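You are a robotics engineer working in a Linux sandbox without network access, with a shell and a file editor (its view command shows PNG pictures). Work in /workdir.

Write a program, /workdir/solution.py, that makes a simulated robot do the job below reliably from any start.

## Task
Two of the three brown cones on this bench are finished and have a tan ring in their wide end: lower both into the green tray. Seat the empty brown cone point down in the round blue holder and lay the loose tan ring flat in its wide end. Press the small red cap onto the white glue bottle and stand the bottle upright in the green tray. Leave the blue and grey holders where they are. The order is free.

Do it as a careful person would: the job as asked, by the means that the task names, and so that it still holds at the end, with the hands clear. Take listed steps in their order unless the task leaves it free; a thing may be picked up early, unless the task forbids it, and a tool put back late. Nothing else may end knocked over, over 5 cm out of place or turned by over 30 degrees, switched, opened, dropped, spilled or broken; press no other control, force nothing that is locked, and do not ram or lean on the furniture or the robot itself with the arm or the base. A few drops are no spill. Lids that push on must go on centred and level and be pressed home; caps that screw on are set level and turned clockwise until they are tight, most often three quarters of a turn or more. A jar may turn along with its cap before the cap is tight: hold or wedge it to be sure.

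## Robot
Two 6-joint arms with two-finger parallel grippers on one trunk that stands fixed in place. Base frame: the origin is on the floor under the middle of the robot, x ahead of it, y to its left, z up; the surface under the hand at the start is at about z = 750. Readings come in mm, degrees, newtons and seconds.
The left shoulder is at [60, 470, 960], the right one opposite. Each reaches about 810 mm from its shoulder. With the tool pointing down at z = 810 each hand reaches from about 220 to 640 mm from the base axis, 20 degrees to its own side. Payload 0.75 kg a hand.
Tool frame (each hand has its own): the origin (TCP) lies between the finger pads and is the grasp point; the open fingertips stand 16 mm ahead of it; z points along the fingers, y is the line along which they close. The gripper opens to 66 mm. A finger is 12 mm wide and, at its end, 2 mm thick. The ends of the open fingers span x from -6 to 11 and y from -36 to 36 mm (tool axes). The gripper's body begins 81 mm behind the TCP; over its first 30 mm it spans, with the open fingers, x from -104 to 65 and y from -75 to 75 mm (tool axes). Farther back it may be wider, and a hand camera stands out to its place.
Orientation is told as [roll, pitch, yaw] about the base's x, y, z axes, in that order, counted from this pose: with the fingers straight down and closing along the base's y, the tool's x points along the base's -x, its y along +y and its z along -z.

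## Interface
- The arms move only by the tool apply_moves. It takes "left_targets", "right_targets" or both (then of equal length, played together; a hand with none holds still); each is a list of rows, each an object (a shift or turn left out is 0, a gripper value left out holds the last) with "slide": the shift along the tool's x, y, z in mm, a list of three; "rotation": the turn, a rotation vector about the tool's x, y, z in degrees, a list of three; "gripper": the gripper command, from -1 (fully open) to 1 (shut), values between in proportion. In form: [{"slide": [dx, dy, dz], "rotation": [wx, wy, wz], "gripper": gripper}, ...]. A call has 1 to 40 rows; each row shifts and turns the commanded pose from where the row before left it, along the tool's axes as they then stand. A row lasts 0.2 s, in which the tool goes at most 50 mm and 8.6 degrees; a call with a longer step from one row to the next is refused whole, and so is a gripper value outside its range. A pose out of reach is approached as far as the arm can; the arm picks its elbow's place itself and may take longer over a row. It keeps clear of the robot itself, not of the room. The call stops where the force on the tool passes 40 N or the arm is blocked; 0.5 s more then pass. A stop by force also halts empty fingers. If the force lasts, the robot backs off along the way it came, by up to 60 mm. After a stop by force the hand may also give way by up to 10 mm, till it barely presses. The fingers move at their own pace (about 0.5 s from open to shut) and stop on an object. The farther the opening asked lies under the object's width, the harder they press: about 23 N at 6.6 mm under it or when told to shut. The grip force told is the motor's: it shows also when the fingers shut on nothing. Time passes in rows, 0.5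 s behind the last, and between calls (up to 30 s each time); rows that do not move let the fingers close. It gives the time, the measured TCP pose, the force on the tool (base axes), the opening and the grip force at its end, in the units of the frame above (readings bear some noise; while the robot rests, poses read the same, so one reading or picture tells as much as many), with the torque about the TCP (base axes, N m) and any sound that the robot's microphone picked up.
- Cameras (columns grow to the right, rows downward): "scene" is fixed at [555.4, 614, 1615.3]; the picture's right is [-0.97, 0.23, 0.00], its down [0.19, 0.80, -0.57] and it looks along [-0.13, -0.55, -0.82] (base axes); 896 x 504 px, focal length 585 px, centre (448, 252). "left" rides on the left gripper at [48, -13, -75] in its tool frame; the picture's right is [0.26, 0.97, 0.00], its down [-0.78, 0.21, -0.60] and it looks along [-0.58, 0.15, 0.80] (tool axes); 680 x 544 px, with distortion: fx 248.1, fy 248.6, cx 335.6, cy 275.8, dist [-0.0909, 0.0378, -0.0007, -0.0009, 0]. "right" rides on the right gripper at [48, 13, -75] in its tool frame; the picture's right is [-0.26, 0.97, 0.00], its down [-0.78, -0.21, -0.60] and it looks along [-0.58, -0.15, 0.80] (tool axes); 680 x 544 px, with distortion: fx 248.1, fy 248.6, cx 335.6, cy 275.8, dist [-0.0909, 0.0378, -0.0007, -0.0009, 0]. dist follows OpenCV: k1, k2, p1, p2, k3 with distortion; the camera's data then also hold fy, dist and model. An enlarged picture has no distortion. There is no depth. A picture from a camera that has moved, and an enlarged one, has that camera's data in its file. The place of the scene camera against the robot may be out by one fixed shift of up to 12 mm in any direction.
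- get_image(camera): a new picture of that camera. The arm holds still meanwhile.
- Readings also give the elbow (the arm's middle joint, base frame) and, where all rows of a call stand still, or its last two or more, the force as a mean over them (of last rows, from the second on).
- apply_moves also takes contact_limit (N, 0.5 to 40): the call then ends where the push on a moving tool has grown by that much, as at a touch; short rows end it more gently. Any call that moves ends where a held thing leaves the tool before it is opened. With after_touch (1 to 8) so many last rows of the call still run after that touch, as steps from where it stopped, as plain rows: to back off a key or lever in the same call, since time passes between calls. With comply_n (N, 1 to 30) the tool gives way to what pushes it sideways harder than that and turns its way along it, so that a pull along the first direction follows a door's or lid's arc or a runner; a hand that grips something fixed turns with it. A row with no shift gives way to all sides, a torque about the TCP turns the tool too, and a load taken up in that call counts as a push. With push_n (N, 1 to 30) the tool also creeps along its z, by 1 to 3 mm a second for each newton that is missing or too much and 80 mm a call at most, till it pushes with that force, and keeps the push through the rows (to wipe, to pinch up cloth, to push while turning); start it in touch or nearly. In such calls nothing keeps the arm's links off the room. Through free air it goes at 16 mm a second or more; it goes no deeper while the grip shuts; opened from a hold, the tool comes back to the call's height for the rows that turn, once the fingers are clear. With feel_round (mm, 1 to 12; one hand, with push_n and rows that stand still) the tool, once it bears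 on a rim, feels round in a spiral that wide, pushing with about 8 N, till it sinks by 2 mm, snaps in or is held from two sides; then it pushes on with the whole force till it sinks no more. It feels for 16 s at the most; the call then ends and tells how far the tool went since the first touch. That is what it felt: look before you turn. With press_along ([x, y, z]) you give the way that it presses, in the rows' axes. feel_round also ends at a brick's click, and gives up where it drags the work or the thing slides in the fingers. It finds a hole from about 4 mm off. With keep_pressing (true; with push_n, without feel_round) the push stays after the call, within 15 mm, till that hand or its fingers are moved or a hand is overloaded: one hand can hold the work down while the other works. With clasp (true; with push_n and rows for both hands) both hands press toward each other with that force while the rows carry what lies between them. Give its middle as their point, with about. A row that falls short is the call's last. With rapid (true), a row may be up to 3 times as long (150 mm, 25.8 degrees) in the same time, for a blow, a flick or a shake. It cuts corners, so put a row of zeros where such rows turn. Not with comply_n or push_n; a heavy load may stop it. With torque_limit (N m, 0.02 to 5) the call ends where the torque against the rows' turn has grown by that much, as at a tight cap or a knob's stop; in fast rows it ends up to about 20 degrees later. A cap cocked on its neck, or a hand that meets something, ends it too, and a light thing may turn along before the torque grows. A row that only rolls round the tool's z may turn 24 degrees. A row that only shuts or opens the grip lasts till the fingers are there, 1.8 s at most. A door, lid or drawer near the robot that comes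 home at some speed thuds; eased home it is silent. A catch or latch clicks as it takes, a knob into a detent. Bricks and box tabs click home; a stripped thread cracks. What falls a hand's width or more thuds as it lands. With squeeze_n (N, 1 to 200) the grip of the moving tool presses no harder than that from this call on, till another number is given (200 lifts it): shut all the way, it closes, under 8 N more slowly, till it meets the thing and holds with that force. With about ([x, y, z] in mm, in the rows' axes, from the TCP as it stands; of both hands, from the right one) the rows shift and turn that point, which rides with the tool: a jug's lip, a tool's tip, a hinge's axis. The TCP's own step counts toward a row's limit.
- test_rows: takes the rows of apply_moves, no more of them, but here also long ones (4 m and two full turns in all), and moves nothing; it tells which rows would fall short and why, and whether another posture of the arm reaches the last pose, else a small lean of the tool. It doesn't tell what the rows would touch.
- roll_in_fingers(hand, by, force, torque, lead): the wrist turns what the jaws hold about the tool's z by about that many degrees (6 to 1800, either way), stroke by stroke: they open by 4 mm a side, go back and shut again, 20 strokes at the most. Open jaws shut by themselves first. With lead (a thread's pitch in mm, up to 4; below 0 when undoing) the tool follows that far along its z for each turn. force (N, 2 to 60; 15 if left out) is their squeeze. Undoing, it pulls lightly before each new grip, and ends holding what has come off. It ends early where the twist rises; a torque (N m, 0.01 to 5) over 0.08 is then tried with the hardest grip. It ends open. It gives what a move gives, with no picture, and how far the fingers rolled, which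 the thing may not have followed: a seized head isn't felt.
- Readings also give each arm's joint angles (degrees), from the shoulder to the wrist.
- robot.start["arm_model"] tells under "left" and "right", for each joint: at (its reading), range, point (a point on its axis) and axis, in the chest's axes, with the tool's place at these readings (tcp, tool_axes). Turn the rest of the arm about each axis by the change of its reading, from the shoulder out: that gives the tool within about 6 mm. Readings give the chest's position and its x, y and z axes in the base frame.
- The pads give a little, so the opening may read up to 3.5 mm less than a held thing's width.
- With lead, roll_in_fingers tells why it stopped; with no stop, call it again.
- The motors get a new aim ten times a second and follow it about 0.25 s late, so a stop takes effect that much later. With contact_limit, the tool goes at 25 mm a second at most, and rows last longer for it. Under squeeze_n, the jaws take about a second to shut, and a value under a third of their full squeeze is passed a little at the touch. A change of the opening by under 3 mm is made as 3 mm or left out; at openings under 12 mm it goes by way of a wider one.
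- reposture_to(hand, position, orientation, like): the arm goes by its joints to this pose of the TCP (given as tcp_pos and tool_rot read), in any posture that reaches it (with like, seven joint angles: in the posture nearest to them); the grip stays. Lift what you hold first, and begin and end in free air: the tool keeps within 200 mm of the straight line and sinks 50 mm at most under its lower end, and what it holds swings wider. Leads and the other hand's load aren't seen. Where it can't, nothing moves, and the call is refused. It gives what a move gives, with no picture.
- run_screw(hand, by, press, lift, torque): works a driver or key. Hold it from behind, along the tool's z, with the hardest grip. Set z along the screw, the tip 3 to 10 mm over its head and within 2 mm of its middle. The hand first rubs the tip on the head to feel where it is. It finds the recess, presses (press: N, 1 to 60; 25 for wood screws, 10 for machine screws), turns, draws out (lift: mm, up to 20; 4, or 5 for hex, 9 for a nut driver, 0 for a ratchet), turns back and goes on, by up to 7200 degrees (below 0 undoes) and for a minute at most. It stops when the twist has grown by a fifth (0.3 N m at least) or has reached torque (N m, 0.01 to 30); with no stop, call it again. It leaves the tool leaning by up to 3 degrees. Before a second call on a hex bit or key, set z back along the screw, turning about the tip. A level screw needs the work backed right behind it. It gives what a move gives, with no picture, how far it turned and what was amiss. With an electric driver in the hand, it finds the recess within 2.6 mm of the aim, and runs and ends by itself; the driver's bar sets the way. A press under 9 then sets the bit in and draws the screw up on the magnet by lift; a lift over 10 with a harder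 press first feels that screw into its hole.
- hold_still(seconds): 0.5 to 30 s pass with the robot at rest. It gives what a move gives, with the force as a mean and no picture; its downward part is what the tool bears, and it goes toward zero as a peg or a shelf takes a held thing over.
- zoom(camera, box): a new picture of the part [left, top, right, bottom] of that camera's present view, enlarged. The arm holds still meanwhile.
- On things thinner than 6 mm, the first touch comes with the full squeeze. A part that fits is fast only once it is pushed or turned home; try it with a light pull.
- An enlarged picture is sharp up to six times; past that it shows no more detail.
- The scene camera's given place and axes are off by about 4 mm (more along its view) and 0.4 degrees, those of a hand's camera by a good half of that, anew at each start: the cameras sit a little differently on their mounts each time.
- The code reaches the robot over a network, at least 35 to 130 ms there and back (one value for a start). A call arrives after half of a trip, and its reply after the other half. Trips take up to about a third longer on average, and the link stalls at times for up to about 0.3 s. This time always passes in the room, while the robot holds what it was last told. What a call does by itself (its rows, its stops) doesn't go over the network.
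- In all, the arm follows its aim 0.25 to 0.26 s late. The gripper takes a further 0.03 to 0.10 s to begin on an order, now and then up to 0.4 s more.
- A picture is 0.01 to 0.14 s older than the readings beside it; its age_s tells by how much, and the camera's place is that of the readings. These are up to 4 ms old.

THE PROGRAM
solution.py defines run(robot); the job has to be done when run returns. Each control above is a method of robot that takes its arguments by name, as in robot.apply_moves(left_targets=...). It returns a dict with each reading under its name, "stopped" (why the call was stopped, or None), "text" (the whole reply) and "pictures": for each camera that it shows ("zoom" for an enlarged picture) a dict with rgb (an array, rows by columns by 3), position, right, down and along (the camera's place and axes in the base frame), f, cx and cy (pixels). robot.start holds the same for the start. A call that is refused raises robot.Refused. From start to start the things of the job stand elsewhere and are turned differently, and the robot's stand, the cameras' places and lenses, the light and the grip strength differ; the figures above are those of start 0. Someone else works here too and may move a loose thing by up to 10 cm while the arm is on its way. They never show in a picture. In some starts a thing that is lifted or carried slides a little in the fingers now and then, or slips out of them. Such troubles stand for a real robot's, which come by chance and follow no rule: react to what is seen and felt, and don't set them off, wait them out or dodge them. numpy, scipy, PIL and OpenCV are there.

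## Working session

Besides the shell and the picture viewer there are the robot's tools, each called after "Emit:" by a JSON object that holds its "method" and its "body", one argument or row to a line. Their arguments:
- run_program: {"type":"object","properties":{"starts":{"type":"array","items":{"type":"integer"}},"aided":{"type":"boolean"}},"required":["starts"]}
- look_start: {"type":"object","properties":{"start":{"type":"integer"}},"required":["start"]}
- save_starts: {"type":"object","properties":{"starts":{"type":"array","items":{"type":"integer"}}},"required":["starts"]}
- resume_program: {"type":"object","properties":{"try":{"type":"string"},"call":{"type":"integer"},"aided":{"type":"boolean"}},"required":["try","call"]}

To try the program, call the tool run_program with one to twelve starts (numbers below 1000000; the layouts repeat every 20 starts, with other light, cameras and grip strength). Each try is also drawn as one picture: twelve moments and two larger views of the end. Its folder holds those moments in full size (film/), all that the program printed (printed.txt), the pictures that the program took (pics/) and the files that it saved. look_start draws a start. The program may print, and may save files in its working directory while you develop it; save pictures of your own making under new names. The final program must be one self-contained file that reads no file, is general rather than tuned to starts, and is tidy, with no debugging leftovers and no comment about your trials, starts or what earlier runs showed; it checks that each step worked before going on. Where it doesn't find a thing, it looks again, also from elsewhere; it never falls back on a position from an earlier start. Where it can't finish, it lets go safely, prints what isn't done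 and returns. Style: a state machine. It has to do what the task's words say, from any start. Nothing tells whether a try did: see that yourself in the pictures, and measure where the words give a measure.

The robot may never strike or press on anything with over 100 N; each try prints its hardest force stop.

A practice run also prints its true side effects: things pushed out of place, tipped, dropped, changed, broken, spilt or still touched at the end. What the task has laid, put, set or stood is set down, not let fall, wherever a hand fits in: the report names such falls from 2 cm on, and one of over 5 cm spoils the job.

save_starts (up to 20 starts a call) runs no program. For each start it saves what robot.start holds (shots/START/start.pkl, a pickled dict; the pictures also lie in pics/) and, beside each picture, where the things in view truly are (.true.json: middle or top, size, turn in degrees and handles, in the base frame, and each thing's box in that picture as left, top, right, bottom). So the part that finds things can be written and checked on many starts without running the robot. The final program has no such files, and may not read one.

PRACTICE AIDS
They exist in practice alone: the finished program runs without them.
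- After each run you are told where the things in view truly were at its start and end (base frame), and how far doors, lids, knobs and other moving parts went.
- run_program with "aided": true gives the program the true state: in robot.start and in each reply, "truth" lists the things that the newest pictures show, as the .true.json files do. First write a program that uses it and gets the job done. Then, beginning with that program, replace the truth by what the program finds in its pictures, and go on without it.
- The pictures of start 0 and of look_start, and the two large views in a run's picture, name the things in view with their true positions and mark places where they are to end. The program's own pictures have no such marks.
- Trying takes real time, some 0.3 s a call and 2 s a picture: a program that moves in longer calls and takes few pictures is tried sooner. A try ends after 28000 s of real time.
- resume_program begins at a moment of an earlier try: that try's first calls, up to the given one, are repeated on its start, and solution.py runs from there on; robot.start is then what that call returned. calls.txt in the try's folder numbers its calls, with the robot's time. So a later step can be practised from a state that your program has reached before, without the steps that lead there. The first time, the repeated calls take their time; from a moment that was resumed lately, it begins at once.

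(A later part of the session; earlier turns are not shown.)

View /workdir/pics/m.png

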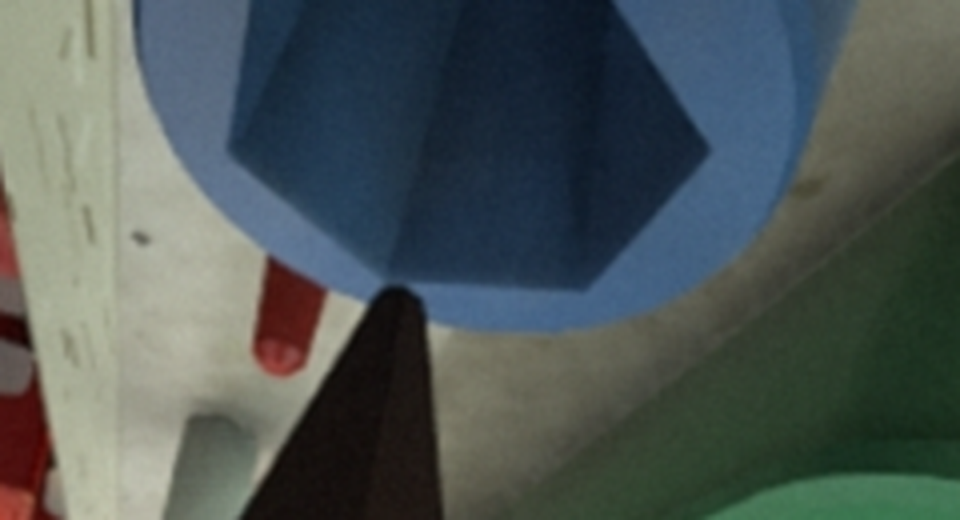

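View /workdir/runs/009_start10/film.png

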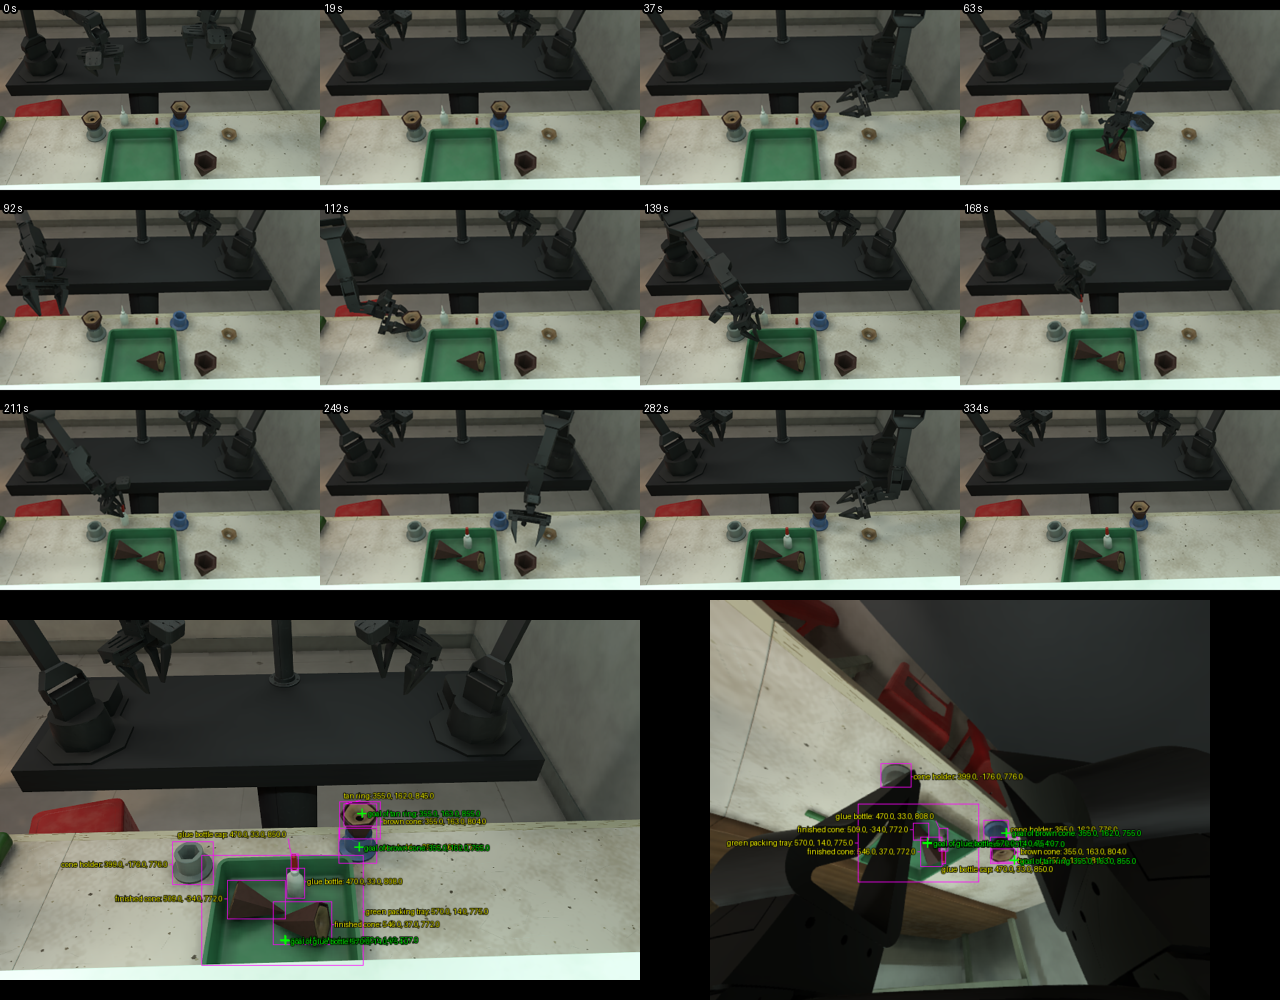

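```bash
cd /workdir; awk '/== carry first/{f=1} f' runs/009_start10/log.txt | grep -v errors | cut -c1-210
```

```text
== carry first cone call 25 t 51.0 real 66
 look 7 left 0.1s tray 0.6 0.56 e[-1 -5  0] t0/0 | blue 0.3 0.84 | firs 0.8 0.74 e[-2 -5 -1] t0/0 | cap 0.4 0.65 | bott 0.4 0.46  
   way first cone left 5.0 [ -44.   49.   57.   16.   50. -114.]
== lower first cone call 29 t 63.3 real 87
 look 8 left 0.1s tray 0.1 0.99 e[-1 -5  0] t0/0 | firs 0.8 0.79 e[-2 -6 -1] t71/72 | empt 0.8 0.99  
   move [542.8  48.7 855.9] calls 31..31 miss 1.8 [ 0.6 -0.3  1.6 -0.3  0.1 -0. ] F [ 3.9 -4.  -1.7]
   move [542.8  48.7 805.9] calls 32..32 miss 3.3 [-0.6 -2.2  2.3 -0.  -0.1  0. ] F [-12.3  13.   -1. ]
 look 9 left 0.1s tray 0.2 0.99 e[ 0 -5  0] t0/0 | firs 0.8 0.73 e[-1 -5 -2] t70/71 | empt 0.5 0.98  
   move [543.4  48.8 790.7] calls 34..34 miss 1.6 [-1.  -1.2  0.   0.1  0.1 -0.1] F [ 2.2 -1.   0.1]
== release first cone call 34 t 69.9 real 102
   grip 66.0 -> 65.5 0.1
   move [510.7  61.7 857.4] calls 36..36 miss 1.4 [ 0.3  1.1 -0.7  0.1  0.  -0.1] F [-3.4  5.2 -1.2]
== check first cone call 36 t 74.0 real 108
 look 10 left 0.1s tray 0.3 1.00 e[ 0 -5  0] t0/0 | firs 1.0 0.94 e[-1 -5 -1] t71/71 | empt 1.0 0.88  
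 look 11 scene 0.1s tray 0.6 0.89 e[-1 -5  0] t0/0 | blue 0.1 0.97 | grey 0.8 0.97 | firs 1.0 0.55 e[-1 -5 -1] t71/71 | seco 0.7 0.98 | empt 1.0 0.70 | ring 1.0 0.93 | bott 1.0 0.81  
== choose first cone call 38 t 74.0 real 111
   way second cone right 14.5 [   7.   27.  121. -104.  -62.   38.]
== approach second cone call 38 t 74.0 real 113
   grip 66.0 -> 66.0 0.0
 look 12 right 0.2s tray 0.5 0.75 e[ 0 -5  0] t0/0 | blue 0.1 0.55 | grey 0.8 0.64 | firs 0.3 0.85 | seco 0.6 0.94 e[-1 -6 -2] t0/0 | empt 0.5 0.97 | cap 0.6 0.82 | bott 1.0 0.36  
   move [ 400.3 -260.   857.3] calls 46..46 miss 1.5 [ 0.1 -0.8 -1.1 -0.4 -0.2  0.2] F [-1.   1.4 -1.8]
   move [ 399.9 -223.7  837.6] calls 47..47 miss 0.8 [ 0.2 -0.1 -0.6 -0.5 -0.   0.2] F [-5.2 -0.7  0.8]
  find bottle False 0.9s
 look 13 right 1.1s tray 0.5 0.69 e[ 0 -5  0] t0/0 | blue 0.1 0.72 | grey 0.8 0.66 | firs 0.2 0.89 | seco 0.6 0.97 e[-1 -6 -2] t0/0 | empt 0.2 0.83 | cap 0.7 0.87 | bott 0.8 0.30  
   move [ 399.6 -194.1  821.6] calls 49..52 miss 1.5 [ 1.2 -0.5  0.3  0.1 -0.2 -0.3] F [ 0.8  0.2 -2.2]
 look 14 right 0.1s tray 0.3 0.73 e[ 0 -5  0] t0/0 | blue 0.1 0.98 | grey 0.6 0.65 | seco 0.6 0.93 e[-1 -6 -2] t0/0 | empt 0.1 0.00 | cap 0.5 0.81 | bott 0.6 0.39  
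== grip second cone call 53 t 109.7 real 159
   grip 0 -> 53.0 23.5
   move [ 400.1 -194.4  881.5] calls 55..55 miss 1.0 [-0.1 -0.1  1.  -0.2 -0.1  0.4] F [-1.2 -1.2 -0.7]
== carry second cone call 55 t 114.2 real 166
 look 15 right 0.1s tray 0.4 0.83 e[ 0 -5  0] t0/0 | blue 0.5 0.90 | grey 0.4 0.83 | firs 0.8 0.69 | seco 0.8 0.83 e[ 0 -6 -2] t0/0 | empt 0.2 0.91 | cap 1.0 0.90 | bott 1.0 0.43  
   way second cone right 10.2 [ 43.  45.  61.   4.  53. 124.]
== lower second cone call 59 t 127.2 real 188
 look 16 right 0.1s tray 0.2 1.00 e[ 0 -5  0] t0/0 | grey 0.3 0.87 | firs 0.5 0.87 | seco 0.7 0.81 e[ 0 -4  1] t80/81 | cap 0.4 0.92  
   move [506.5 -50.5 866.1] calls 61..61 miss 1.7 [-1.5 -0.5 -0.3 -0.   0.2  0.1] F [6.7 6.1 0.3]
   move [506.5 -50.5 816.1] calls 62..62 miss 2.1 [-1.  -0.4 -1.8 -0.2  0.1  0.2] F [ 5.6  4.4 -1.3]
 look 17 right 0.1s tray 0.1 1.00 e[ 0 -5  0] t0/0 | grey 0.1 0.69 | firs 0.4 0.57 | seco 0.8 0.81 e[-1 -3  1] t79/80  
   move [506.5 -50.5 801. ] calls 64..65 miss 1.1 [-0.1 -0.8 -0.5 -0.2  0.   0.2] F [ 1.3  2.1 -0.7]
== release second cone call 65 t 134.9 real 203
   grip 66.0 -> 65.8 0.2
   move [489.7 -76.2 869.4] calls 67..67 miss 0.6 [-0.  -0.1  0.6  0.1 -0.1 -0.1] F [12.3 10.3  1.2]
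== check second cone call 67 t 139.0 real 209
 look 18 right 0.1s tray 0.3 0.99 e[ 0 -4  0] t0/0 | grey 0.5 0.95 | firs 0.5 0.89 | seco 1.0 0.51 e[ 0 -4 -1] t71/71 | cap 0.4 0.86 | bott 0.5 0.64  
 look 19 scene 0.1s tray 0.6 0.89 e[ 0 -4  0] t0/0 | blue 0.9 1.00 | grey 0.5 0.92 | firs 1.0 0.53 | seco 0.9 0.77 e[ 0 -4 -1] t71/71 | empt 1.0 0.71 | ring 1.0 0.93 | cap 1.0 0.78 | bott 0.3 0.56  
== choose second cone call 69 t 139.0 real 211
   way cap right 3.4 [63. 44. 68. -5. 50.  4.]
== approach cap call 69 t 139.0 real 212
   grip 36 -> 35.8 0.1
 look 20 right 0.1s tray 0.2 0.35 | blue 0.5 0.96 | seco 0.3 0.42 | empt 0.5 0.66 | cap 1.0 0.60 e[-1 -5 -1] t0/0 | bott 0.0 0.00 e[ 0 -5  0] t0/0  
   move [345.2  58.1 807.5] calls 74..75 miss 1.0 [-0.3  0.   1.  -0.   0.  -0.3] F [-2.  -3.8 -2.8]
 look 21 right 0.1s tray 0.2 0.36 | blue 0.4 0.99 | empt 0.4 0.55 | cap 1.0 0.53 e[-1 -5 -1] t0/0 | bott 0.0 0.00 e[-1 -5  0] t0/0  
   move [349.9  66.1 782.1] calls 77..77 miss 1.2 [ 0.7 -0.7  0.6 -0.1 -0.  -0.4] F [-3.8 -9.5 -1.4]
 look 22 right 0.1s tray 0.2 0.40 | blue 0.4 0.98 | empt 0.2 0.62 | cap 1.0 0.36 e[-1 -5 -1] t0/0 | bott 0.0 0.00 e[ 0 -5  0] t0/0  
== grip cap call 78 t 158.1 real 237
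   grip 0 -> 12.2 24.0
   move [350.4  65.3 822.4] calls 80..80 miss 2.9 [-0.7 -2.3 -1.4 -0.4  0.1 -0. ] F [ -4.9 -10.5  -3.8]
== carry cap call 80 t 161.6 real 241
 look 23 right 0.1s tray 0.1 0.00 | blue 0.1 1.00 | seco 0.2 0.49 | cap 0.5 0.93 e[-1 -6 -1] t0/1 | bott 0.0 0.00 e[-1 -5  0] t0/0  
   way cap right 0.1 [ 54.  20.  93.   1.  49. -10.]
== lower cap call 82 t 165.8 real 249
 look 24 right 0.1s tray 0.3 0.66 | grey 0.5 0.86 | seco 0.7 0.41 | cap 0.5 0.96 e[ 0 -6 -1] t0/1 | bott 1.0 0.60 e[ 0 -5  0] t0/0  
   move [345.8 -70.  914.6] calls 84..84 miss 2.8 [-1.4 -0.7 -2.3 -0.2  0.2  0. ] F [-0.6 -2.2 -1.8]
   move [345.8 -70.  897.6] calls 85..89 miss 1.3 [-0.2 -0.7 -1.1 -0.1 -0.  -0. ] F [-1.8 -4.6 -2.3]
  find second cone False 0.6s
 look 25 right 0.8s tray 0.3 0.64 | grey 0.5 0.82 | seco 0.6 0.22 | cap 0.5 0.96 e[-1 -5 -1] t0/1 | bott 1.0 0.60 e[ 0 -5  0] t0/0  
== press cap call 90 t 175.8 real 268
   move [345.7 -70.2 863.9] calls 91..91 miss 1.9 [-0.5  0.1  1.8  0.2  0.  -0.1] F [-0.4 -1.6 -0.8]
  find second cone False 0.6s
 look 26 right 0.8s tray 0.2 0.57 | grey 0.4 0.75 | seco 0.4 0.05 | cap 0.6 0.97 e[-1 -5 -1] t0/1 | bott 0.7 0.51 e[ 0 -5  0] t0/0  
    press 93 [-1.6 -4.3  5.9 -0.8  0.5 -0.4] cmd [ 0.1  0.  -0.9 -0.1  0.2 -0.2] F [ -8.8 -12.7   0.7] 12.2
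    press 94 [-1.6 -4.   2.4 -1.   0.7 -0.2] cmd [ 0.2  0.3 -0.6 -0.  -0.1 -0.2] F [-5.9 -8.9  5.3] 12.2
   !! 95 apply_moves None heard: snap
    press 95 [-0.4  0.3  1.  -0.3  0.1  0.1] cmd [ 0.1  1.   0.1  0.1  0.1 -0.2] F [ 1.3  0.8 14.5] 12.2
    press 96 [-0.4  0.6  0.8 -0.1 -0.   0.1] cmd [-0.   1.7  0.5  0.2  0.2 -0.3] F [ 0.7 -0.2 19.5] 12.0
    press 97 [-0.7  0.4  0.2 -0.1  0.1  0.2] cmd [-0.   2.3  0.9  0.1  0.4 -0.1] F [ 7.6  9.  26.4] 12.0
    press 98 [-2.3 -1.6 -3.8 -0.5  0.5  0.4] cmd [-0.   2.7  1.  -0.2  0.5  0.3] F [-1.1 -0.2 26.6] 12.5
    press 99 [-1.6 -1.1 -4.1 -0.3  0.3 -0.1] cmd [-0.1  3.8  1.4 -0.   0.2 -0.1] F [-2.9 -3.7 35.1] 12.2
    press 100 [ -2.9  -3.1 -14.3  -1.1   0.9  -0. ] cmd [-0.1  3.5  1.5 -0.   0.4 -0.1] F [ 0.3  1.3 35.2] 13.0
    press 101 [ -1.5  -2.5 -20.8  -0.4   0.3  -0.2] cmd [-0.1  4.1  1.3  0.   0.1 -0.3] F [ 1.8  2.4 37.2] 13.0
   !! 102 apply_moves None heard: pop
    press 102 [  0.9   2.  -20.4   0.8  -0.5  -0.3] cmd [-0.2  3.   0.5  0.1 -0.2 -0.7] F [-3.4 -6.1 27.6] 13.0
    press 103 [  2.2   4.  -20.1   1.   -0.6   0.1] cmd [-0.2  1.1 -0.2 -0.2 -0.2 -0.2] F [-5.7 -6.6 14.7] 13.2
    press 104 [  4.1   4.8 -19.    1.   -1.    0.3] cmd [-0.1 -0.9 -0.7 -0.1 -0.1  0.1] F [-5.5 -4.9 -0.3] 13.0
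  find second cone False 0.6s
  find bottle False 1.1s
 look 27 right 1.8s tray 0.2 0.51 | grey 0.4 0.66 | seco 0.2 0.03 | cap 0.3 0.33 e[ -2  -7 -23] t2/1 | bott 0.8 0.24 e[ -4 -10  -1] t0/4  
== release cap call 105 t 193.1 real 303
   grip 36 -> 36.0 0.1
   move [340.4 -81.9 898.2] calls 107..107 miss 1.5 [ 0.5 -1.2 -0.7 -0.   0.  -0. ] F [-4.7 -4.3 -3.2]
== check cap call 107 t 198.8 real 309
  find second cone False 0.6s
 look 28 right 0.8s tray 0.6 0.61 | grey 0.5 0.79 | firs 0.4 0.39 | seco 0.4 0.26 | empt 0.9 0.75 | cap 1.0 0.90 e[-2 -7  2] t0/0 | bott 0.7 0.41 e[-2 -7  0] t0/0  
 look 29 scene 0.1s tray 0.7 0.90 | blue 0.9 0.98 | grey 1.0 0.97 | firs 1.0 0.54 | seco 1.0 0.71 | empt 1.0 0.73 | ring 1.0 0.92 | cap 0.7 0.95 e[-1 -5 -1] t0/0 | bott 0.7 0.54 e[-2 -7  0] t0/0  
== choose cap call 109 t 198.8 real 314
   way bottle right 7.7 [ 44.  16. 107.  30.  41. -66.]
== approach bottle call 109 t 198.8 real 314
   grip 42 -> 42.0 0.1
  find tray False 0.2s
  find first cone False 0.0s
 look 30 right 0.5s tray 0.5 0.27 e[ 0 -4  0] t0/0 | blue 1.0 0.99 | grey 0.3 0.90 | firs 0.3 0.22 | seco 0.7 0.69 | ring 1.0 0.74 | cap 1.0 0.95 | bott 0.7 0.41 e[-2 -7  0] t0/0  
   move [345.4 -90.  859.3] calls 113..113 miss 1.0 [ 0.   0.  -1.   0.1  0.2 -0.1] F [ 1.9  3.3 -3.8]
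  find tray False 0.0s
 look 31 right 0.3s tray 0.4 0.25 e[ 0 -4  0] t0/0 | blue 0.7 0.96 | grey 0.2 0.77 | seco 0.7 0.59 | ring 1.0 0.71 | cap 1.0 0.96 | bott 0.8 0.48 e[-2 -7  0] t0/0  
   move [345.9 -73.1 830.1] calls 115..117 miss 1.3 [-1.   0.6  0.4  0.1 -0.1  0.3] F [ 3.8  4.8 -1.4]
  find tray False 0.0s
  find second cone False 0.6s
  find ring False 0.0s
 look 32 right 0.8s tray 0.3 0.29 e[ 0 -4  0] t0/0 | blue 0.6 0.97 | seco 0.2 0.01 | ring 0.2 0.00 | cap 1.0 0.88 | bott 0.7 0.41 e[-2 -6  0] t0/0  
== grip bottle call 118 t 213.7 real 332
   grip 0 -> 14.2 23.9
   move [344.8 -72.9 870.3] calls 120..120 miss 2.7 [-0.9 -0.1 -2.5 -0.3  0.1  0.1] F [-1.6 -1.7 -3.2]
== carry bottle call 120 t 217.9 real 337
  find tray False 0.0s
 look 33 right 0.2s tray 0.2 0.09 e[ 0 -4  0] t0/0 | firs 0.2 0.33 | seco 0.7 0.55 | cap 0.2 0.04 | bott 0.6 0.53 e[-1 -6  0] t2/1  
   way bottle right 7.6 [52. 48. 49. -6. 56.  8.]
== lower bottle call 122 t 223.1 real 343
 look 34 right 0.3s tray 0.3 0.98 e[ 0 -4  0] t0/0 | blue 0.4 0.98 | firs 0.5 0.94 | seco 0.7 0.83 | cap 0.2 0.00 | bott 0.6 0.58 e[ 0 -6 -1] t0/2  
   move [466.7  26.6 899.1] calls 124..125 miss 1.6 [-0.6 -1.3  0.5 -0.2  0.1 -0.1] F [-6.2 -9.1 -2.5]
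   move [466.7  26.6 849.1] calls 126..126 miss 0.6 [-0.4 -0.2  0.4  0.   0.  -0.1] F [-0.6  0.  -2.1]
 look 35 right 0.2s tray 0.2 0.88 e[ 0 -4  0] t0/0 | blue 0.4 0.93 | firs 0.4 0.73 | seco 0.6 0.73 | cap 0.2 0.00 | bott 0.6 0.55 e[ 0 -4  0] t0/1  
   move [465.9  25.9 834.3] calls 128..128 miss 1.7 [ 0.6  0.7  1.4 -0.1 -0.  -0.2] F [ 5.1  6.  -1.7]
== release bottle call 128 t 230.9 real 357
   grip 42 -> 42.2 0.1
   move [441.9  -0.5 901.2] calls 130..130 miss 1.1 [ 0.9  0.1  0.4  0.1 -0.2 -0.2] F [-2.5 -2.9 -2.4]
== check bottle call 130 t 235.0 real 362
 look 36 right 0.2s tray 0.6 0.93 e[ 0 -4  0] t0/0 | blue 0.8 0.95 | firs 0.7 0.81 | seco 1.0 0.54 | empt 0.6 0.73 | cap 1.0 0.78 | bott 0.7 0.62 e[-1 -4  0] t0/0  
 look 37 scene 0.1s tray 0.6 0.90 e[ 0 -4  0] t0/0 | blue 0.9 1.00 | grey 1.0 0.97 | firs 1.0 0.55 | seco 1.0 0.70 | empt 1.0 0.73 | ring 1.0 0.92 | cap 1.0 0.99 | bott 0.7 0.98 e[-1 -4  0] t0/0  
== choose bottle call 132 t 235.0 real 366
   way empty cone left 1.5 [-35.  32. 123. -22. -46.  13.]
== approach empty cone call 132 t 235.0 real 366
   grip 66.0 -> 65.5 0.1
 look 38 left 0.1s tray 0.4 0.56 | blue 0.0 0.00 e[-1 -4 -1] t0/0 | firs 0.2 0.44 | empt 1.0 0.93 e[-1 -4  0] t0/0  
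   move [515.2 238.7 843.2] calls 139..139 miss 3.5 [-2.   1.  -2.4  0.2  0.5  0.3] F [-2.9  1.2  0.9]
   move [552.8 229.7 829.1] calls 140..141 miss 1.8 [-0.1  1.7  0.4 -0.1  0.2  0.3] F [-1.5  0.   0.1]
 look 39 left 0.1s tray 0.4 0.54 | blue 0.0 0.00 e[-1 -4 -1] t0/0 | empt 1.0 0.96 e[-1 -4  0] t0/0  
   move [583.7 222.3 817.5] calls 143..143 miss 1.3 [-1.  -0.1 -0.7  0.1  0.2 -0.2] F [-2.6 -0.2 -1.9]
 look 40 left 0.1s tray 0.5 0.65 | blue 0.0 0.00 e[-1 -4 -1] t0/0 | empt 1.0 0.95 e[-1 -4  0] t0/0  
== grip empty cone call 144 t 256.8 real 392
   grip 0 -> 50.0 23.9
   move [583.  221.9 876.9] calls 146..146 miss 1.4 [-0.3  0.1 -1.3 -0.1  0.   0.1] F [-1.6  0.2 -2.8]
== carry empty cone call 146 t 261.0 real 397
 look 41 left 0.1s tray 0.3 0.78 | blue 0.0 0.00 e[-1 -4 -1] t0/0 | empt 0.8 0.80 e[-1 -4  0] t0/0  
   way empty cone left 1.1 [-21.  22. 128.  87. -61. -31.]
== lower empty cone call 148 t 267.3 real 409
  find second cone False 0.7s
 look 42 left 1.0s tray 0.5 0.57 | blue 0.3 0.67 e[-1 -4 -1] t0/0 | firs 0.7 0.57 | seco 0.5 0.28 | empt 0.8 0.72 e[-1 -3  0] t0/1 | cap 0.9 0.81 | bott 0.5 0.73  
   move [353.8 174.1 887.1] calls 150..150 miss 1.7 [-0.7  0.7 -1.3  0.2  0.   0. ] F [-1.8  1.9 -2.3]
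   move [353.8 174.1 870.1] calls 151..153 miss 0.8 [-0.3  0.3  0.6  0.3 -0.1 -0.1] F [ 2.8 -0.2 -1.5]
  find second cone False 0.0s
 look 43 left 0.2s tray 0.5 0.47 | blue 0.4 0.49 e[-1 -4 -1] t0/0 | firs 0.6 0.63 | seco 0.3 0.29 | empt 0.8 0.67 e[-1 -3  0] t0/2 | cap 0.9 0.79 | bott 0.5 0.69  
   move [353.8 174.1 822.1] calls 155..155 miss 0.9 [ 0.9  0.1 -0.  -0.1 -0.1  0.1] F [ 1.7 -1.  -1.7]
== release empty cone call 155 t 277.9 real 430
   grip 66.0 -> 66.0 0.2
   move [354.8 244.4 848.7] calls 157..157 miss 2.6 [-1.6 -0.3 -1.9  0.   0.3 -0.3] F [-2.8  0.8 -2.1]
== check empty cone call 157 t 282.1 real 434
 look 44 left 0.2s tray 0.6 0.69 | blue 0.8 0.83 e[-1 -3 -1] t0/0 | firs 0.3 0.45 | seco 0.2 0.36 | empt 0.7 0.91 e[-1 -2 -1] t0/1 | cap 0.4 0.55 | bott 0.5 0.70  
 look 45 scene 0.1s tray 0.6 0.91 | blue 0.7 0.75 e[-1 -2 -1] t0/0 | grey 1.0 0.96 | firs 1.0 0.53 | seco 1.0 0.71 | empt 0.7 0.99 e[-1 -5 -1] t1/1 | ring 1.0 0.90 | cap 1.0 0.92 | bott 0.7 0.93  
== choose empty cone call 159 t 282.1 real 437
   way ring left 2.2 [-19.  20. 109.   4.  52. -18.]
== approach ring call 159 t 282.1 real 437
   grip 66.0 -> 66.0 0.1
 look 46 left 0.1s empt 0.0 0.00 e[-1 -5 -1] t1/1 | ring 1.0 0.82 e[-1 -4 -1] t0/0  
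   move [427.7 353.9 800.6] calls 165..167 miss 1.5 [-1.3 -0.1 -0.5 -0.   0.   0.3] F [-5.6  0.8  0.6]
 look 47 left 0.1s empt 0.0 0.00 e[-1 -5 -1] t1/1 | ring 1.0 0.78 e[-1 -4 -1] t0/0  
   move [427.7 353.9 775.9] calls 169..170 miss 0.2 [-0.1 -0.  -0.1  0.1  0.  -0. ] F [ 6.  -0.8 -2.1]
 look 48 left 0.1s empt 0.0 0.00 e[-1 -5 -1] t1/1 | ring 1.0 0.71 e[-1 -4 -1] t0/0  
== grip ring call 171 t 303.7 real 458
   grip 0 -> 56.8 24.0
   move [427.5 353.6 815.9] calls 173..173 miss 1.4 [-0.4 -1.3  0.1 -0.2 -0.3  0. ] F [ 1.4 -1.9 -1.3]
== carry ring call 173 t 307.7 real 462
 look 49 left 0.0s empt 0.0 0.00 e[-1 -5 -1] t1/1 | ring 0.9 0.79 e[-2 -4  1] t1/0  
   way ring left 0.2 [-48.  21.  91.   6.  71. -19.]
== lower ring call 175 t 311.6 real 466
 look 50 left 0.1s tray 0.5 0.96 | blue 0.3 0.72 | firs 0.9 0.34 | empt 0.5 0.95 e[-1 -4 -1] t1/1 | ring 0.9 0.74 e[-2 -3  1] t1/2 | cap 0.6 0.85 | bott 0.4 0.50  
   move [358.2 154.3 905.4] calls 177..177 miss 1.9 [-0.4 -0.5  1.6 -0.4  0.   0. ] F [-6.3  7.9 -2.8]
   move [358.2 154.3 888.4] calls 178..180 miss 0.4 [-0.3 -0.1  0.2 -0.1 -0.  -0.1] F [ 4.  -2.8  0.5]
 look 51 left 0.1s tray 0.5 0.92 | blue 0.3 0.96 | firs 0.9 0.33 | empt 0.5 0.79 e[-1 -4 -1] t1/1 | ring 0.9 0.79 e[-1 -4  1] t1/3 | cap 1.0 0.85 | bott 0.4 0.59  
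   move [358.  154.6 870.8] calls 182..186 miss 0.9 [ 0.3 -0.7 -0.  -0.1 -0.1  0.3] F [-3.3  4.4 -2.2]
== release ring call 186 t 327.0 real 490
   grip 66.0 -> 66.0 0.1
   move [358.8 150.6 925.8] calls 188..188 miss 0.9 [-0.8 -0.4 -0.1  0.1  0.2 -0.3] F [-1.6 -0.2 -2.6]
== check ring call 188 t 330.5 real 493
 look 52 left 0.2s tray 0.7 0.80 | blue 0.3 0.91 | firs 1.0 0.37 | seco 0.2 0.47 | empt 1.0 0.82 e[-1 -4 -1] t1/1 | ring 1.0 0.83 e[ 0 -4  0] t0/1 | cap 1.0 0.95 | bott 0.7 0.53  
 look 53 scene 0.1s tray 0.6 0.92 | blue 0.7 0.84 | grey 1.0 0.96 | firs 1.0 0.56 | seco 1.0 0.72 | empt 0.7 0.92 e[-1 -4 -1] t1/1 | ring 0.7 0.97 e[-1 -4  0] t0/1 | cap 1.0 0.95 | bott 0.7 0.91  
== choose ring call 190 t 330.5 real 496
   way ring left 0.2 [-48.  21.  91.   6.  71. -19.]
== finish ring call 190 t 330.5 real 496
```

```bash
cd /workdir && ls && wc -l src/*.py && cat build.py && cat src/a_geometry.py src/b_shapes.py
```

```text
D1.pkl
E.pkl
a1.py
a2.py
am.py
base.py
build.py
calib.py
d1.py
d2.py
d3.py
d4.py
dev_log.py
dev_survey.py
dims.py
f1.py
f2.py
f3.py
f4.py
f5.py
f6.py
lib.py
mont.py
old
p1.py
p2.py
p3.py
pics
runs
shots
solution.py
src
start0
t8.py
t9.py
tab.py
tab2.py
watchdog.txt
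  109 src/a_geometry.py
  234 src/b_shapes.py
  362 src/c_vision.py
  246 src/d_arm.py
  181 src/e_world.py
  234 src/f_plan.py
  280 src/g_job.py
 1646 total
import sys,glob,ast
dev=sys.argv[1:] 
src=''.join(open(f).read() for f in sorted(glob.glob('/workdir/src/[a-y]_*.py')))
src=src.rstrip('\n')+'\n'
if dev:
    src="import os\nos.environ['OPENBLAS_NUM_THREADS']='1'\n"+src+'\n'+open('/workdir/watchdog.txt').read().replace('LIMIT',dev[0])+''.join(open(f).read() for f in dev[1:])
ast.parse(src); open('/workdir/solution.py','w').write(src); print(len(src.split('\n')),'lines')
import collections
import contextlib
import functools
import heapq
import itertools

import cv2
import numpy as np
from scipy.spatial import ConvexHull, cKDTree
from scipy.spatial.transform import Rotation

# ---------------------------------------------------------------- geometry
# Lengths are in mm and angles in degrees. A pose is a 4 x 4 matrix.

BENCH_Z = 750.0
UP = np.array([0.0, 0.0, 1.0])
FINGERS_DOWN = np.diag([-1.0, 1.0, -1.0])


def unit(v):
    return v / np.maximum(np.linalg.norm(v, axis=-1, keepdims=True), 1e-12)


def wrap(angle, period=360.0):
    return (angle + period / 2) % period - period / 2


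def rot(axis, angle):
    """The turn about axis 0, 1 or 2; a stack of turns for an array of angles."""
    a, b = (axis + 1) % 3, (axis + 2) % 3
    R = np.zeros(np.shape(angle) + (3, 3))
    R[..., axis, axis] = 1
    R[..., a, a] = R[..., b, b] = np.cos(np.radians(angle))
    R[..., b, a] = np.sin(np.radians(angle))
    R[..., a, b] = -R[..., b, a]
    return R


rot_x, rot_y, rot_z = (functools.partial(rot, axis) for axis in range(3))


def from_rotvec(v):
    return cv2.Rodrigues(np.radians(np.asarray(v, float)))[0]


def to_rotvec(R):
    return Rotation.from_matrix(R).as_rotvec(degrees=True)


def pose(position=(0, 0, 0), R=np.eye(3)):
    T = np.zeros(np.broadcast_shapes(np.shape(position)[:-1], R.shape[:-2]) + (4, 4))
    T[..., :3, :3], T[..., :3, 3], T[..., 3, 3] = R, position, 1
    return T


def inverse(T):
    return pose(-T[:3, :3].T @ T[:3, 3], T[:3, :3].T)


def apply(T, points):
    return np.asarray(points, float) @ T[:3, :3].T + T[:3, 3]


def shifted(T, shift):
    return pose(T[..., :3, 3] + shift, T[..., :3, :3])


def nudged(T, step, pivot=None):
    """T shifted by step[:3] and turned by the rotation vector step[3:] about the pivot."""
    pivot = T[:3, 3] if pivot is None else pivot
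    R = from_rotvec(step[3:])
    return pose(pivot + R @ (T[:3, 3] - pivot) + step[:3], R @ T[:3, :3])


def difference(A, B):
    """The shift and rotation vector that take pose B to pose A."""
    return np.r_[A[:3, 3] - B[:3, 3], to_rotvec(A[:3, :3] @ B[:3, :3].T)]


def lever(pivot, axes=np.eye(3)):
    """Turns a small nudge about the pivot, given in these axes, into one about the base's origin."""
    return np.block([[axes, np.radians(np.cross(pivot, axes.T).T)], [np.zeros((3, 3)), axes]])


def between(A, B, mm, degrees):
    """Poses on the straight way from A (left out) to B, in steps no longer than those given."""
    d = difference(B, A)
    n = max(1, int(np.ceil(max(np.linalg.norm(d[:3]) / mm, np.linalg.norm(d[3:]) / degrees))))
    return [nudged(A, d * k / n) for k in range(1, n + 1)]


def bearing(v):
    return np.degrees(np.arctan2(v[1], v[0]))


def tilt(T):
    """How far the pose's z axis leans from the vertical."""
    return np.degrees(np.arccos(np.clip(T[2, 2], -1, 1)))


def level(heading):
    return rot_z(heading)[:, 0]


def aim(heading, dip):
    """Tool axes with the jaws level and the fingers pointing along the heading, dip below level."""
    return rot_z(heading) @ rot_y(dip - 90) @ FINGERS_DOWN


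# ---------------------------------------------------------------- shapes
# Each thing is a few convex parts, with its origin under its middle and z along its axis.


class Part:
    """A convex body."""

    def __init__(self, *loops):
        self.points = np.vstack(loops).astype(float)
        hull = ConvexHull(self.points)
        self.faces = self.points[hull.simplices]
        self.planes = np.unique(hull.equations.round(5), axis=0)
        self.centre = (self.points.max(0) + self.points.min(0)) / 2
        self.radius = np.linalg.norm(self.points - self.centre, axis=1).max()
        ends, sides = [], []
        for face, others in enumerate(hull.neighbors):
            for corner, other in enumerate(others):
                if other > face and hull.equations[face, :3] @ hull.equations[other, :3] < 1 - 1e-7:
                    ends.append(self.points[np.delete(hull.simplices[face], corner)])
                    sides.append(hull.equations[[face, other]])
        self.ends, self.sides = np.array(ends), np.array(sides)

    def outline(self, eye):
        """The edges that bound the part as seen from the eye, and their outward directions."""
        facing = self.sides[..., :3] @ eye + self.sides[..., 3] > 0
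        ends = self.ends[facing[:, 0] != facing[:, 1]]
        out = unit(np.cross(ends[:, 0] - eye, ends[:, 1] - eye))
        return ends, out * np.sign(((ends[:, 0] - self.centre) * out).sum(1))[:, None]

    def entry(self, eye, rays):
        """Where each ray from the eye enters the part, in ray lengths; infinite if it misses."""
        result = np.full(len(rays), np.inf)
        way = self.centre - eye
        near = way @ way - np.maximum(unit(rays) @ way, 0) ** 2 < self.radius ** 2
        if near.any():
            rate = rays[near] @ self.planes[:, :3].T
            rate[np.abs(rate) < 1e-9] = 1e-9
            t = -(self.planes[:, :3] @ eye + self.planes[:, 3]) / rate
            first, last = np.where(rate < 0, t, 0).max(1), np.where(rate > 0, t, np.inf).min(1)
            result[near] = np.where(first < last, first, np.inf)
        return result

    def depths(self, points):
        """A lower bound of each point's distance from the part; negative inside it."""
        return (points @ self.planes[:, :3].T + self.planes[:, 3]).max(-1)

    def gap(self, points, enough):
        """The distance to the nearest point, counted no farther than enough."""
        near = points[((points - self.centre) ** 2).sum(1) < (self.radius + enough) ** 2]
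        return self.depths(near).min(initial=enough)

    def skin(self, spacing, lids=True):
        """Points all over the surface; without lids, the level faces are left out."""
        found = []
        for face in self.faces:
            if lids or np.ptp(face[:, 2]) > 1e-6:
                n = int(np.linalg.norm(face - np.roll(face, 1, axis=0), axis=1).max() / spacing) + 1
                a, b = np.triu_indices(n + 1)
                found.append(np.c_[a, b - a, n - b] @ face / n)
        found = np.vstack(found)
        return found[np.unique((found / spacing).round(), axis=0, return_index=True)[1]]


def loop(radius, z, n=24):
    a = np.arange(n) * 2 * np.pi / n
    return np.c_[radius * np.cos(a), radius * np.sin(a), np.full(n, float(z))]


def rounded(half_x, half_y, corner, z):
    return np.array([np.array([sx * (half_x - corner), sy * (half_y - corner), z]) + corner * level(start + a)
                     for sx, sy, start in ((1, 1, 0), (-1, 1, 90), (-1, -1, 180), (1, -1, 270))
                     for a in (0, 22.5, 45, 67.5, 90)])


def bulged(corner, flat, corner_z, flat_z):
    """A hexagon whose sides bow a little."""
    corners = loop(corner, corner_z, 6)
    points = []
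    for k, t in itertools.product(range(6), (0, 0.25, 0.5, 0.75)):
        bow = (flat - corner * np.cos(np.pi / 6)) * level(60 * k + 30) + (flat_z - corner_z) * UP
        points.append((1 - t) * corners[k] + t * corners[(k + 1) % 6] + 4 * t * (1 - t) * bow)
    return np.array(points)


def box(xs, ys, zs):
    return np.array(list(itertools.product(xs, ys, zs)), float)


class Shape:
    """Convex parts of one colour; they may have a hole through them or a hollow open at the top."""

    def __init__(self, colour, parts, hole=(), hollow=None, walls=None):
        self.colour, self.parts, self.hole, self.hollow, self.walls = colour, parts, hole, hollow, walls
        self.points = np.vstack([part.points for part in parts])
        self.corners = self.points[::1 + len(self.points) // 30]
        self.height = self.points[:, 2].max()
        self.centre = (self.points.max(0) + self.points.min(0)) / 2
        self.radius = np.linalg.norm(self.points - self.centre, axis=1).max()

    def cloud(self):
        if self.walls:
            return np.vstack([wall.skin(8, lids=False) for wall in self.walls])
        return np.vstack([part.skin(6) for part in self.parts])

    def hides(self, eye, points, limit):
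        """Which lines of sight meet the shape within limit times the way to their point."""
        hidden = np.any([part.entry(eye, points - eye) < limit for part in self.parts], axis=0)
        if self.hollow and hidden.any():
            entry = np.minimum(self.hollow.entry(eye, points - eye), 2)
            from_above = eye[2] + entry * (points[:, 2] - eye[2]) > self.height - 0.1
            hidden &= ~(from_above & (self.hollow.depths(points) < 3))
        return hidden


HOLDER_PARTS = [Part(loop(39.8, 0, 32), loop(39.8, 6, 32)), Part(loop(28.5, 6, 32), loop(27.5, 50, 32))]
RING_RIM = bulged(32.2, 29.4, 15.2, 14.7)
TRAY_FLOOR = np.array([114.0, 139.0, 4.0])

BLUE_HOLDER = Shape("blue", HOLDER_PARTS)
GREY_HOLDER = Shape("grey", HOLDER_PARTS)
CONE = Shape("brown", [Part(loop(2.3, 0, 6), loop(39.9, 97.4, 6))], hollow=Part(loop(15, 40, 6), loop(37, 97.4, 6)))
RING = Shape("tan", [Part(RING_RIM, RING_RIM - 1.5 * UP, loop(16, 0))], hole=(loop(7.7, 0), loop(7.7, 2.5)))
CAP = Shape("red", [Part(loop(6.2, 0, 16), loop(6.0, 10, 16), loop(4.8, 30, 16), loop(3.2, 32.5, 16))])
BOTTLE = Shape("white", [
    Part(rounded(15.3, 9.5, 9, 0), rounded(16.8, 11, 10.5, 3), rounded(16.8, 11, 10.5, 42),
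         rounded(15.3, 9.8, 9.5, 52), loop(6.8, 61, 16)),
    Part(loop(7.6, 63, 16), loop(7.6, 72, 16), loop(3.8, 77, 16)),
    Part(loop(3.8, 77, 12), loop(1.2, 108, 12))])
TRAY = Shape("green", [Part(rounded(129.8, 154.8, 20, 49.2), rounded(129.8, 154.8, 20, 44.9)),
                       Part(rounded(113, 142.7, 12, 0), rounded(117, 146.7, 12, 44.9))],
             hollow=Part(rounded(114, 139, 5, 0), rounded(116, 141, 5, 49.2)),
             walls=[Part(rounded(*half, 5, 0), rounded(*half, 5, 50)) for half in (TRAY_FLOOR[:2], (129, 154))])

# The hand, in the tool frame. A finger is given from its pad outward.
BLADE_POINTS = np.vstack([box((-0.7, 9.0), (0, 1.6), (16.3,)),
                          [[-16.5, 4.1, -30], [21.4, 4.1, -30], [17.6, 24, -30], [-8, 24, -30]]])
KNUCKLE_POINTS = np.vstack([[[-15.5, 3, -26], [21.5, 3, -26], [20, 24, -26], [20, 42, -36]],
                            box((31,), (3, 42), (-42,)), box((-26, 35), (3, 42), (-54, -81))])
BLADES = {side: Shape("black", [Part(BLADE_POINTS * [1, side, 1])]) for side in (1, -1)}
KNUCKLES = {side: Shape("black", [Part(KNUCKLE_POINTS * [1, side, 1])]) for side in (1, -1)}
PALM = Shape("black", [Part(box((-36, 15), (-75, 75), (-66, -125))),
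                       Part(box((-106, -36), (-26, 26), (-72, -135)))])
WRIST = Shape("black", [Part(box((15, 68), (-40, 40), (-64, -111))),
                        Part(box((15, 36), (-75, 75), (-76, -125))),
                        Part(box((-35, 35), (-45, 45), (-111, -235)))])
LINK = Shape("black", [Part(box((-45, 45), (-50, 50), (-40, 340)))])
PLATFORM = Part(box((-300, 195), (-600, 600), (780, 838)))


class Body:
    """Something with an uncertain pose: on its own, or riding on a carrier."""

    centre = np.zeros(3)

    def __init__(self, local, carrier=None):
        self.local, self.carrier = local, carrier

    @property
    def T(self):
        return self.local if self.carrier is None else self.carrier.T @ self.local

    @property
    def position(self):
        return self.T[:3, 3]

    @property
    def middle(self):
        return apply(self.T, self.centre)

    def ride(self, carrier):
        self.local = self.T if carrier is None else inverse(carrier.T) @ self.T
        self.carrier = carrier

    def levers(self):
        """How the pose moves with a correction of this body and of each of its carriers."""
        if self.carrier is None:
            return {self: lever(self.middle)}
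        return {self: lever(self.middle, self.carrier.T[:3, :3]), **self.carrier.levers()}

    def correct(self, step):
        self.local = nudged(self.local, step, apply(self.local, self.centre))


class Thing(Body):
    """A shape at a pose.

    seen is the share of its outline in the last view and quality how well that fitted; trust is
    the best support that the pose has had, and 0 once a view has shown it to be wrong.
    """

    def __init__(self, name, shape, local, carrier=None):
        super().__init__(local, carrier)
        self.name, self.shape, self.centre = name, shape, shape.centre
        self.seen = self.quality = self.trust = 0.0

    def at(self, T):
        return Thing(self.name, self.shape, T)


class Belief:
    """One covariance for the errors of all cameras, arms and things."""

    def __init__(self):
        self.covariance = np.zeros((0, 0))
        self.spans = {}

    def restart(self, owner, slack):
        if owner not in self.spans:
            self.spans[owner] = slice(len(self.covariance), len(self.covariance) + len(slack))
            self.covariance = np.pad(self.covariance, (0, len(slack)))
        self.covariance[self.spans[owner], :] = self.covariance[:, self.spans[owner]] = 0
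        self.loosen(owner, slack)

    def loosen(self, owner, slack):
        self.covariance[self.spans[owner], self.spans[owner]] += np.diag(np.square(slack) + 1e-6)

    def levers(self, body):
        matrix = np.zeros((6, len(self.covariance)))
        for owner, part in body.levers().items():
            if owner in self.spans:
                matrix[:, self.spans[owner]] = part
        return matrix

    def correct(self, step):
        for owner, span in self.spans.items():
            owner.correct(step[span])

    def doubt(self, body, other):
        """How far, in mm, the body's middle may be out as seen from the other body."""
        matrix = (np.linalg.inv(lever(body.middle)) @ (self.levers(body) - self.levers(other)))[:3]
        return np.sqrt(np.linalg.eigvalsh(matrix @ self.covariance @ matrix.T)[-1])
```

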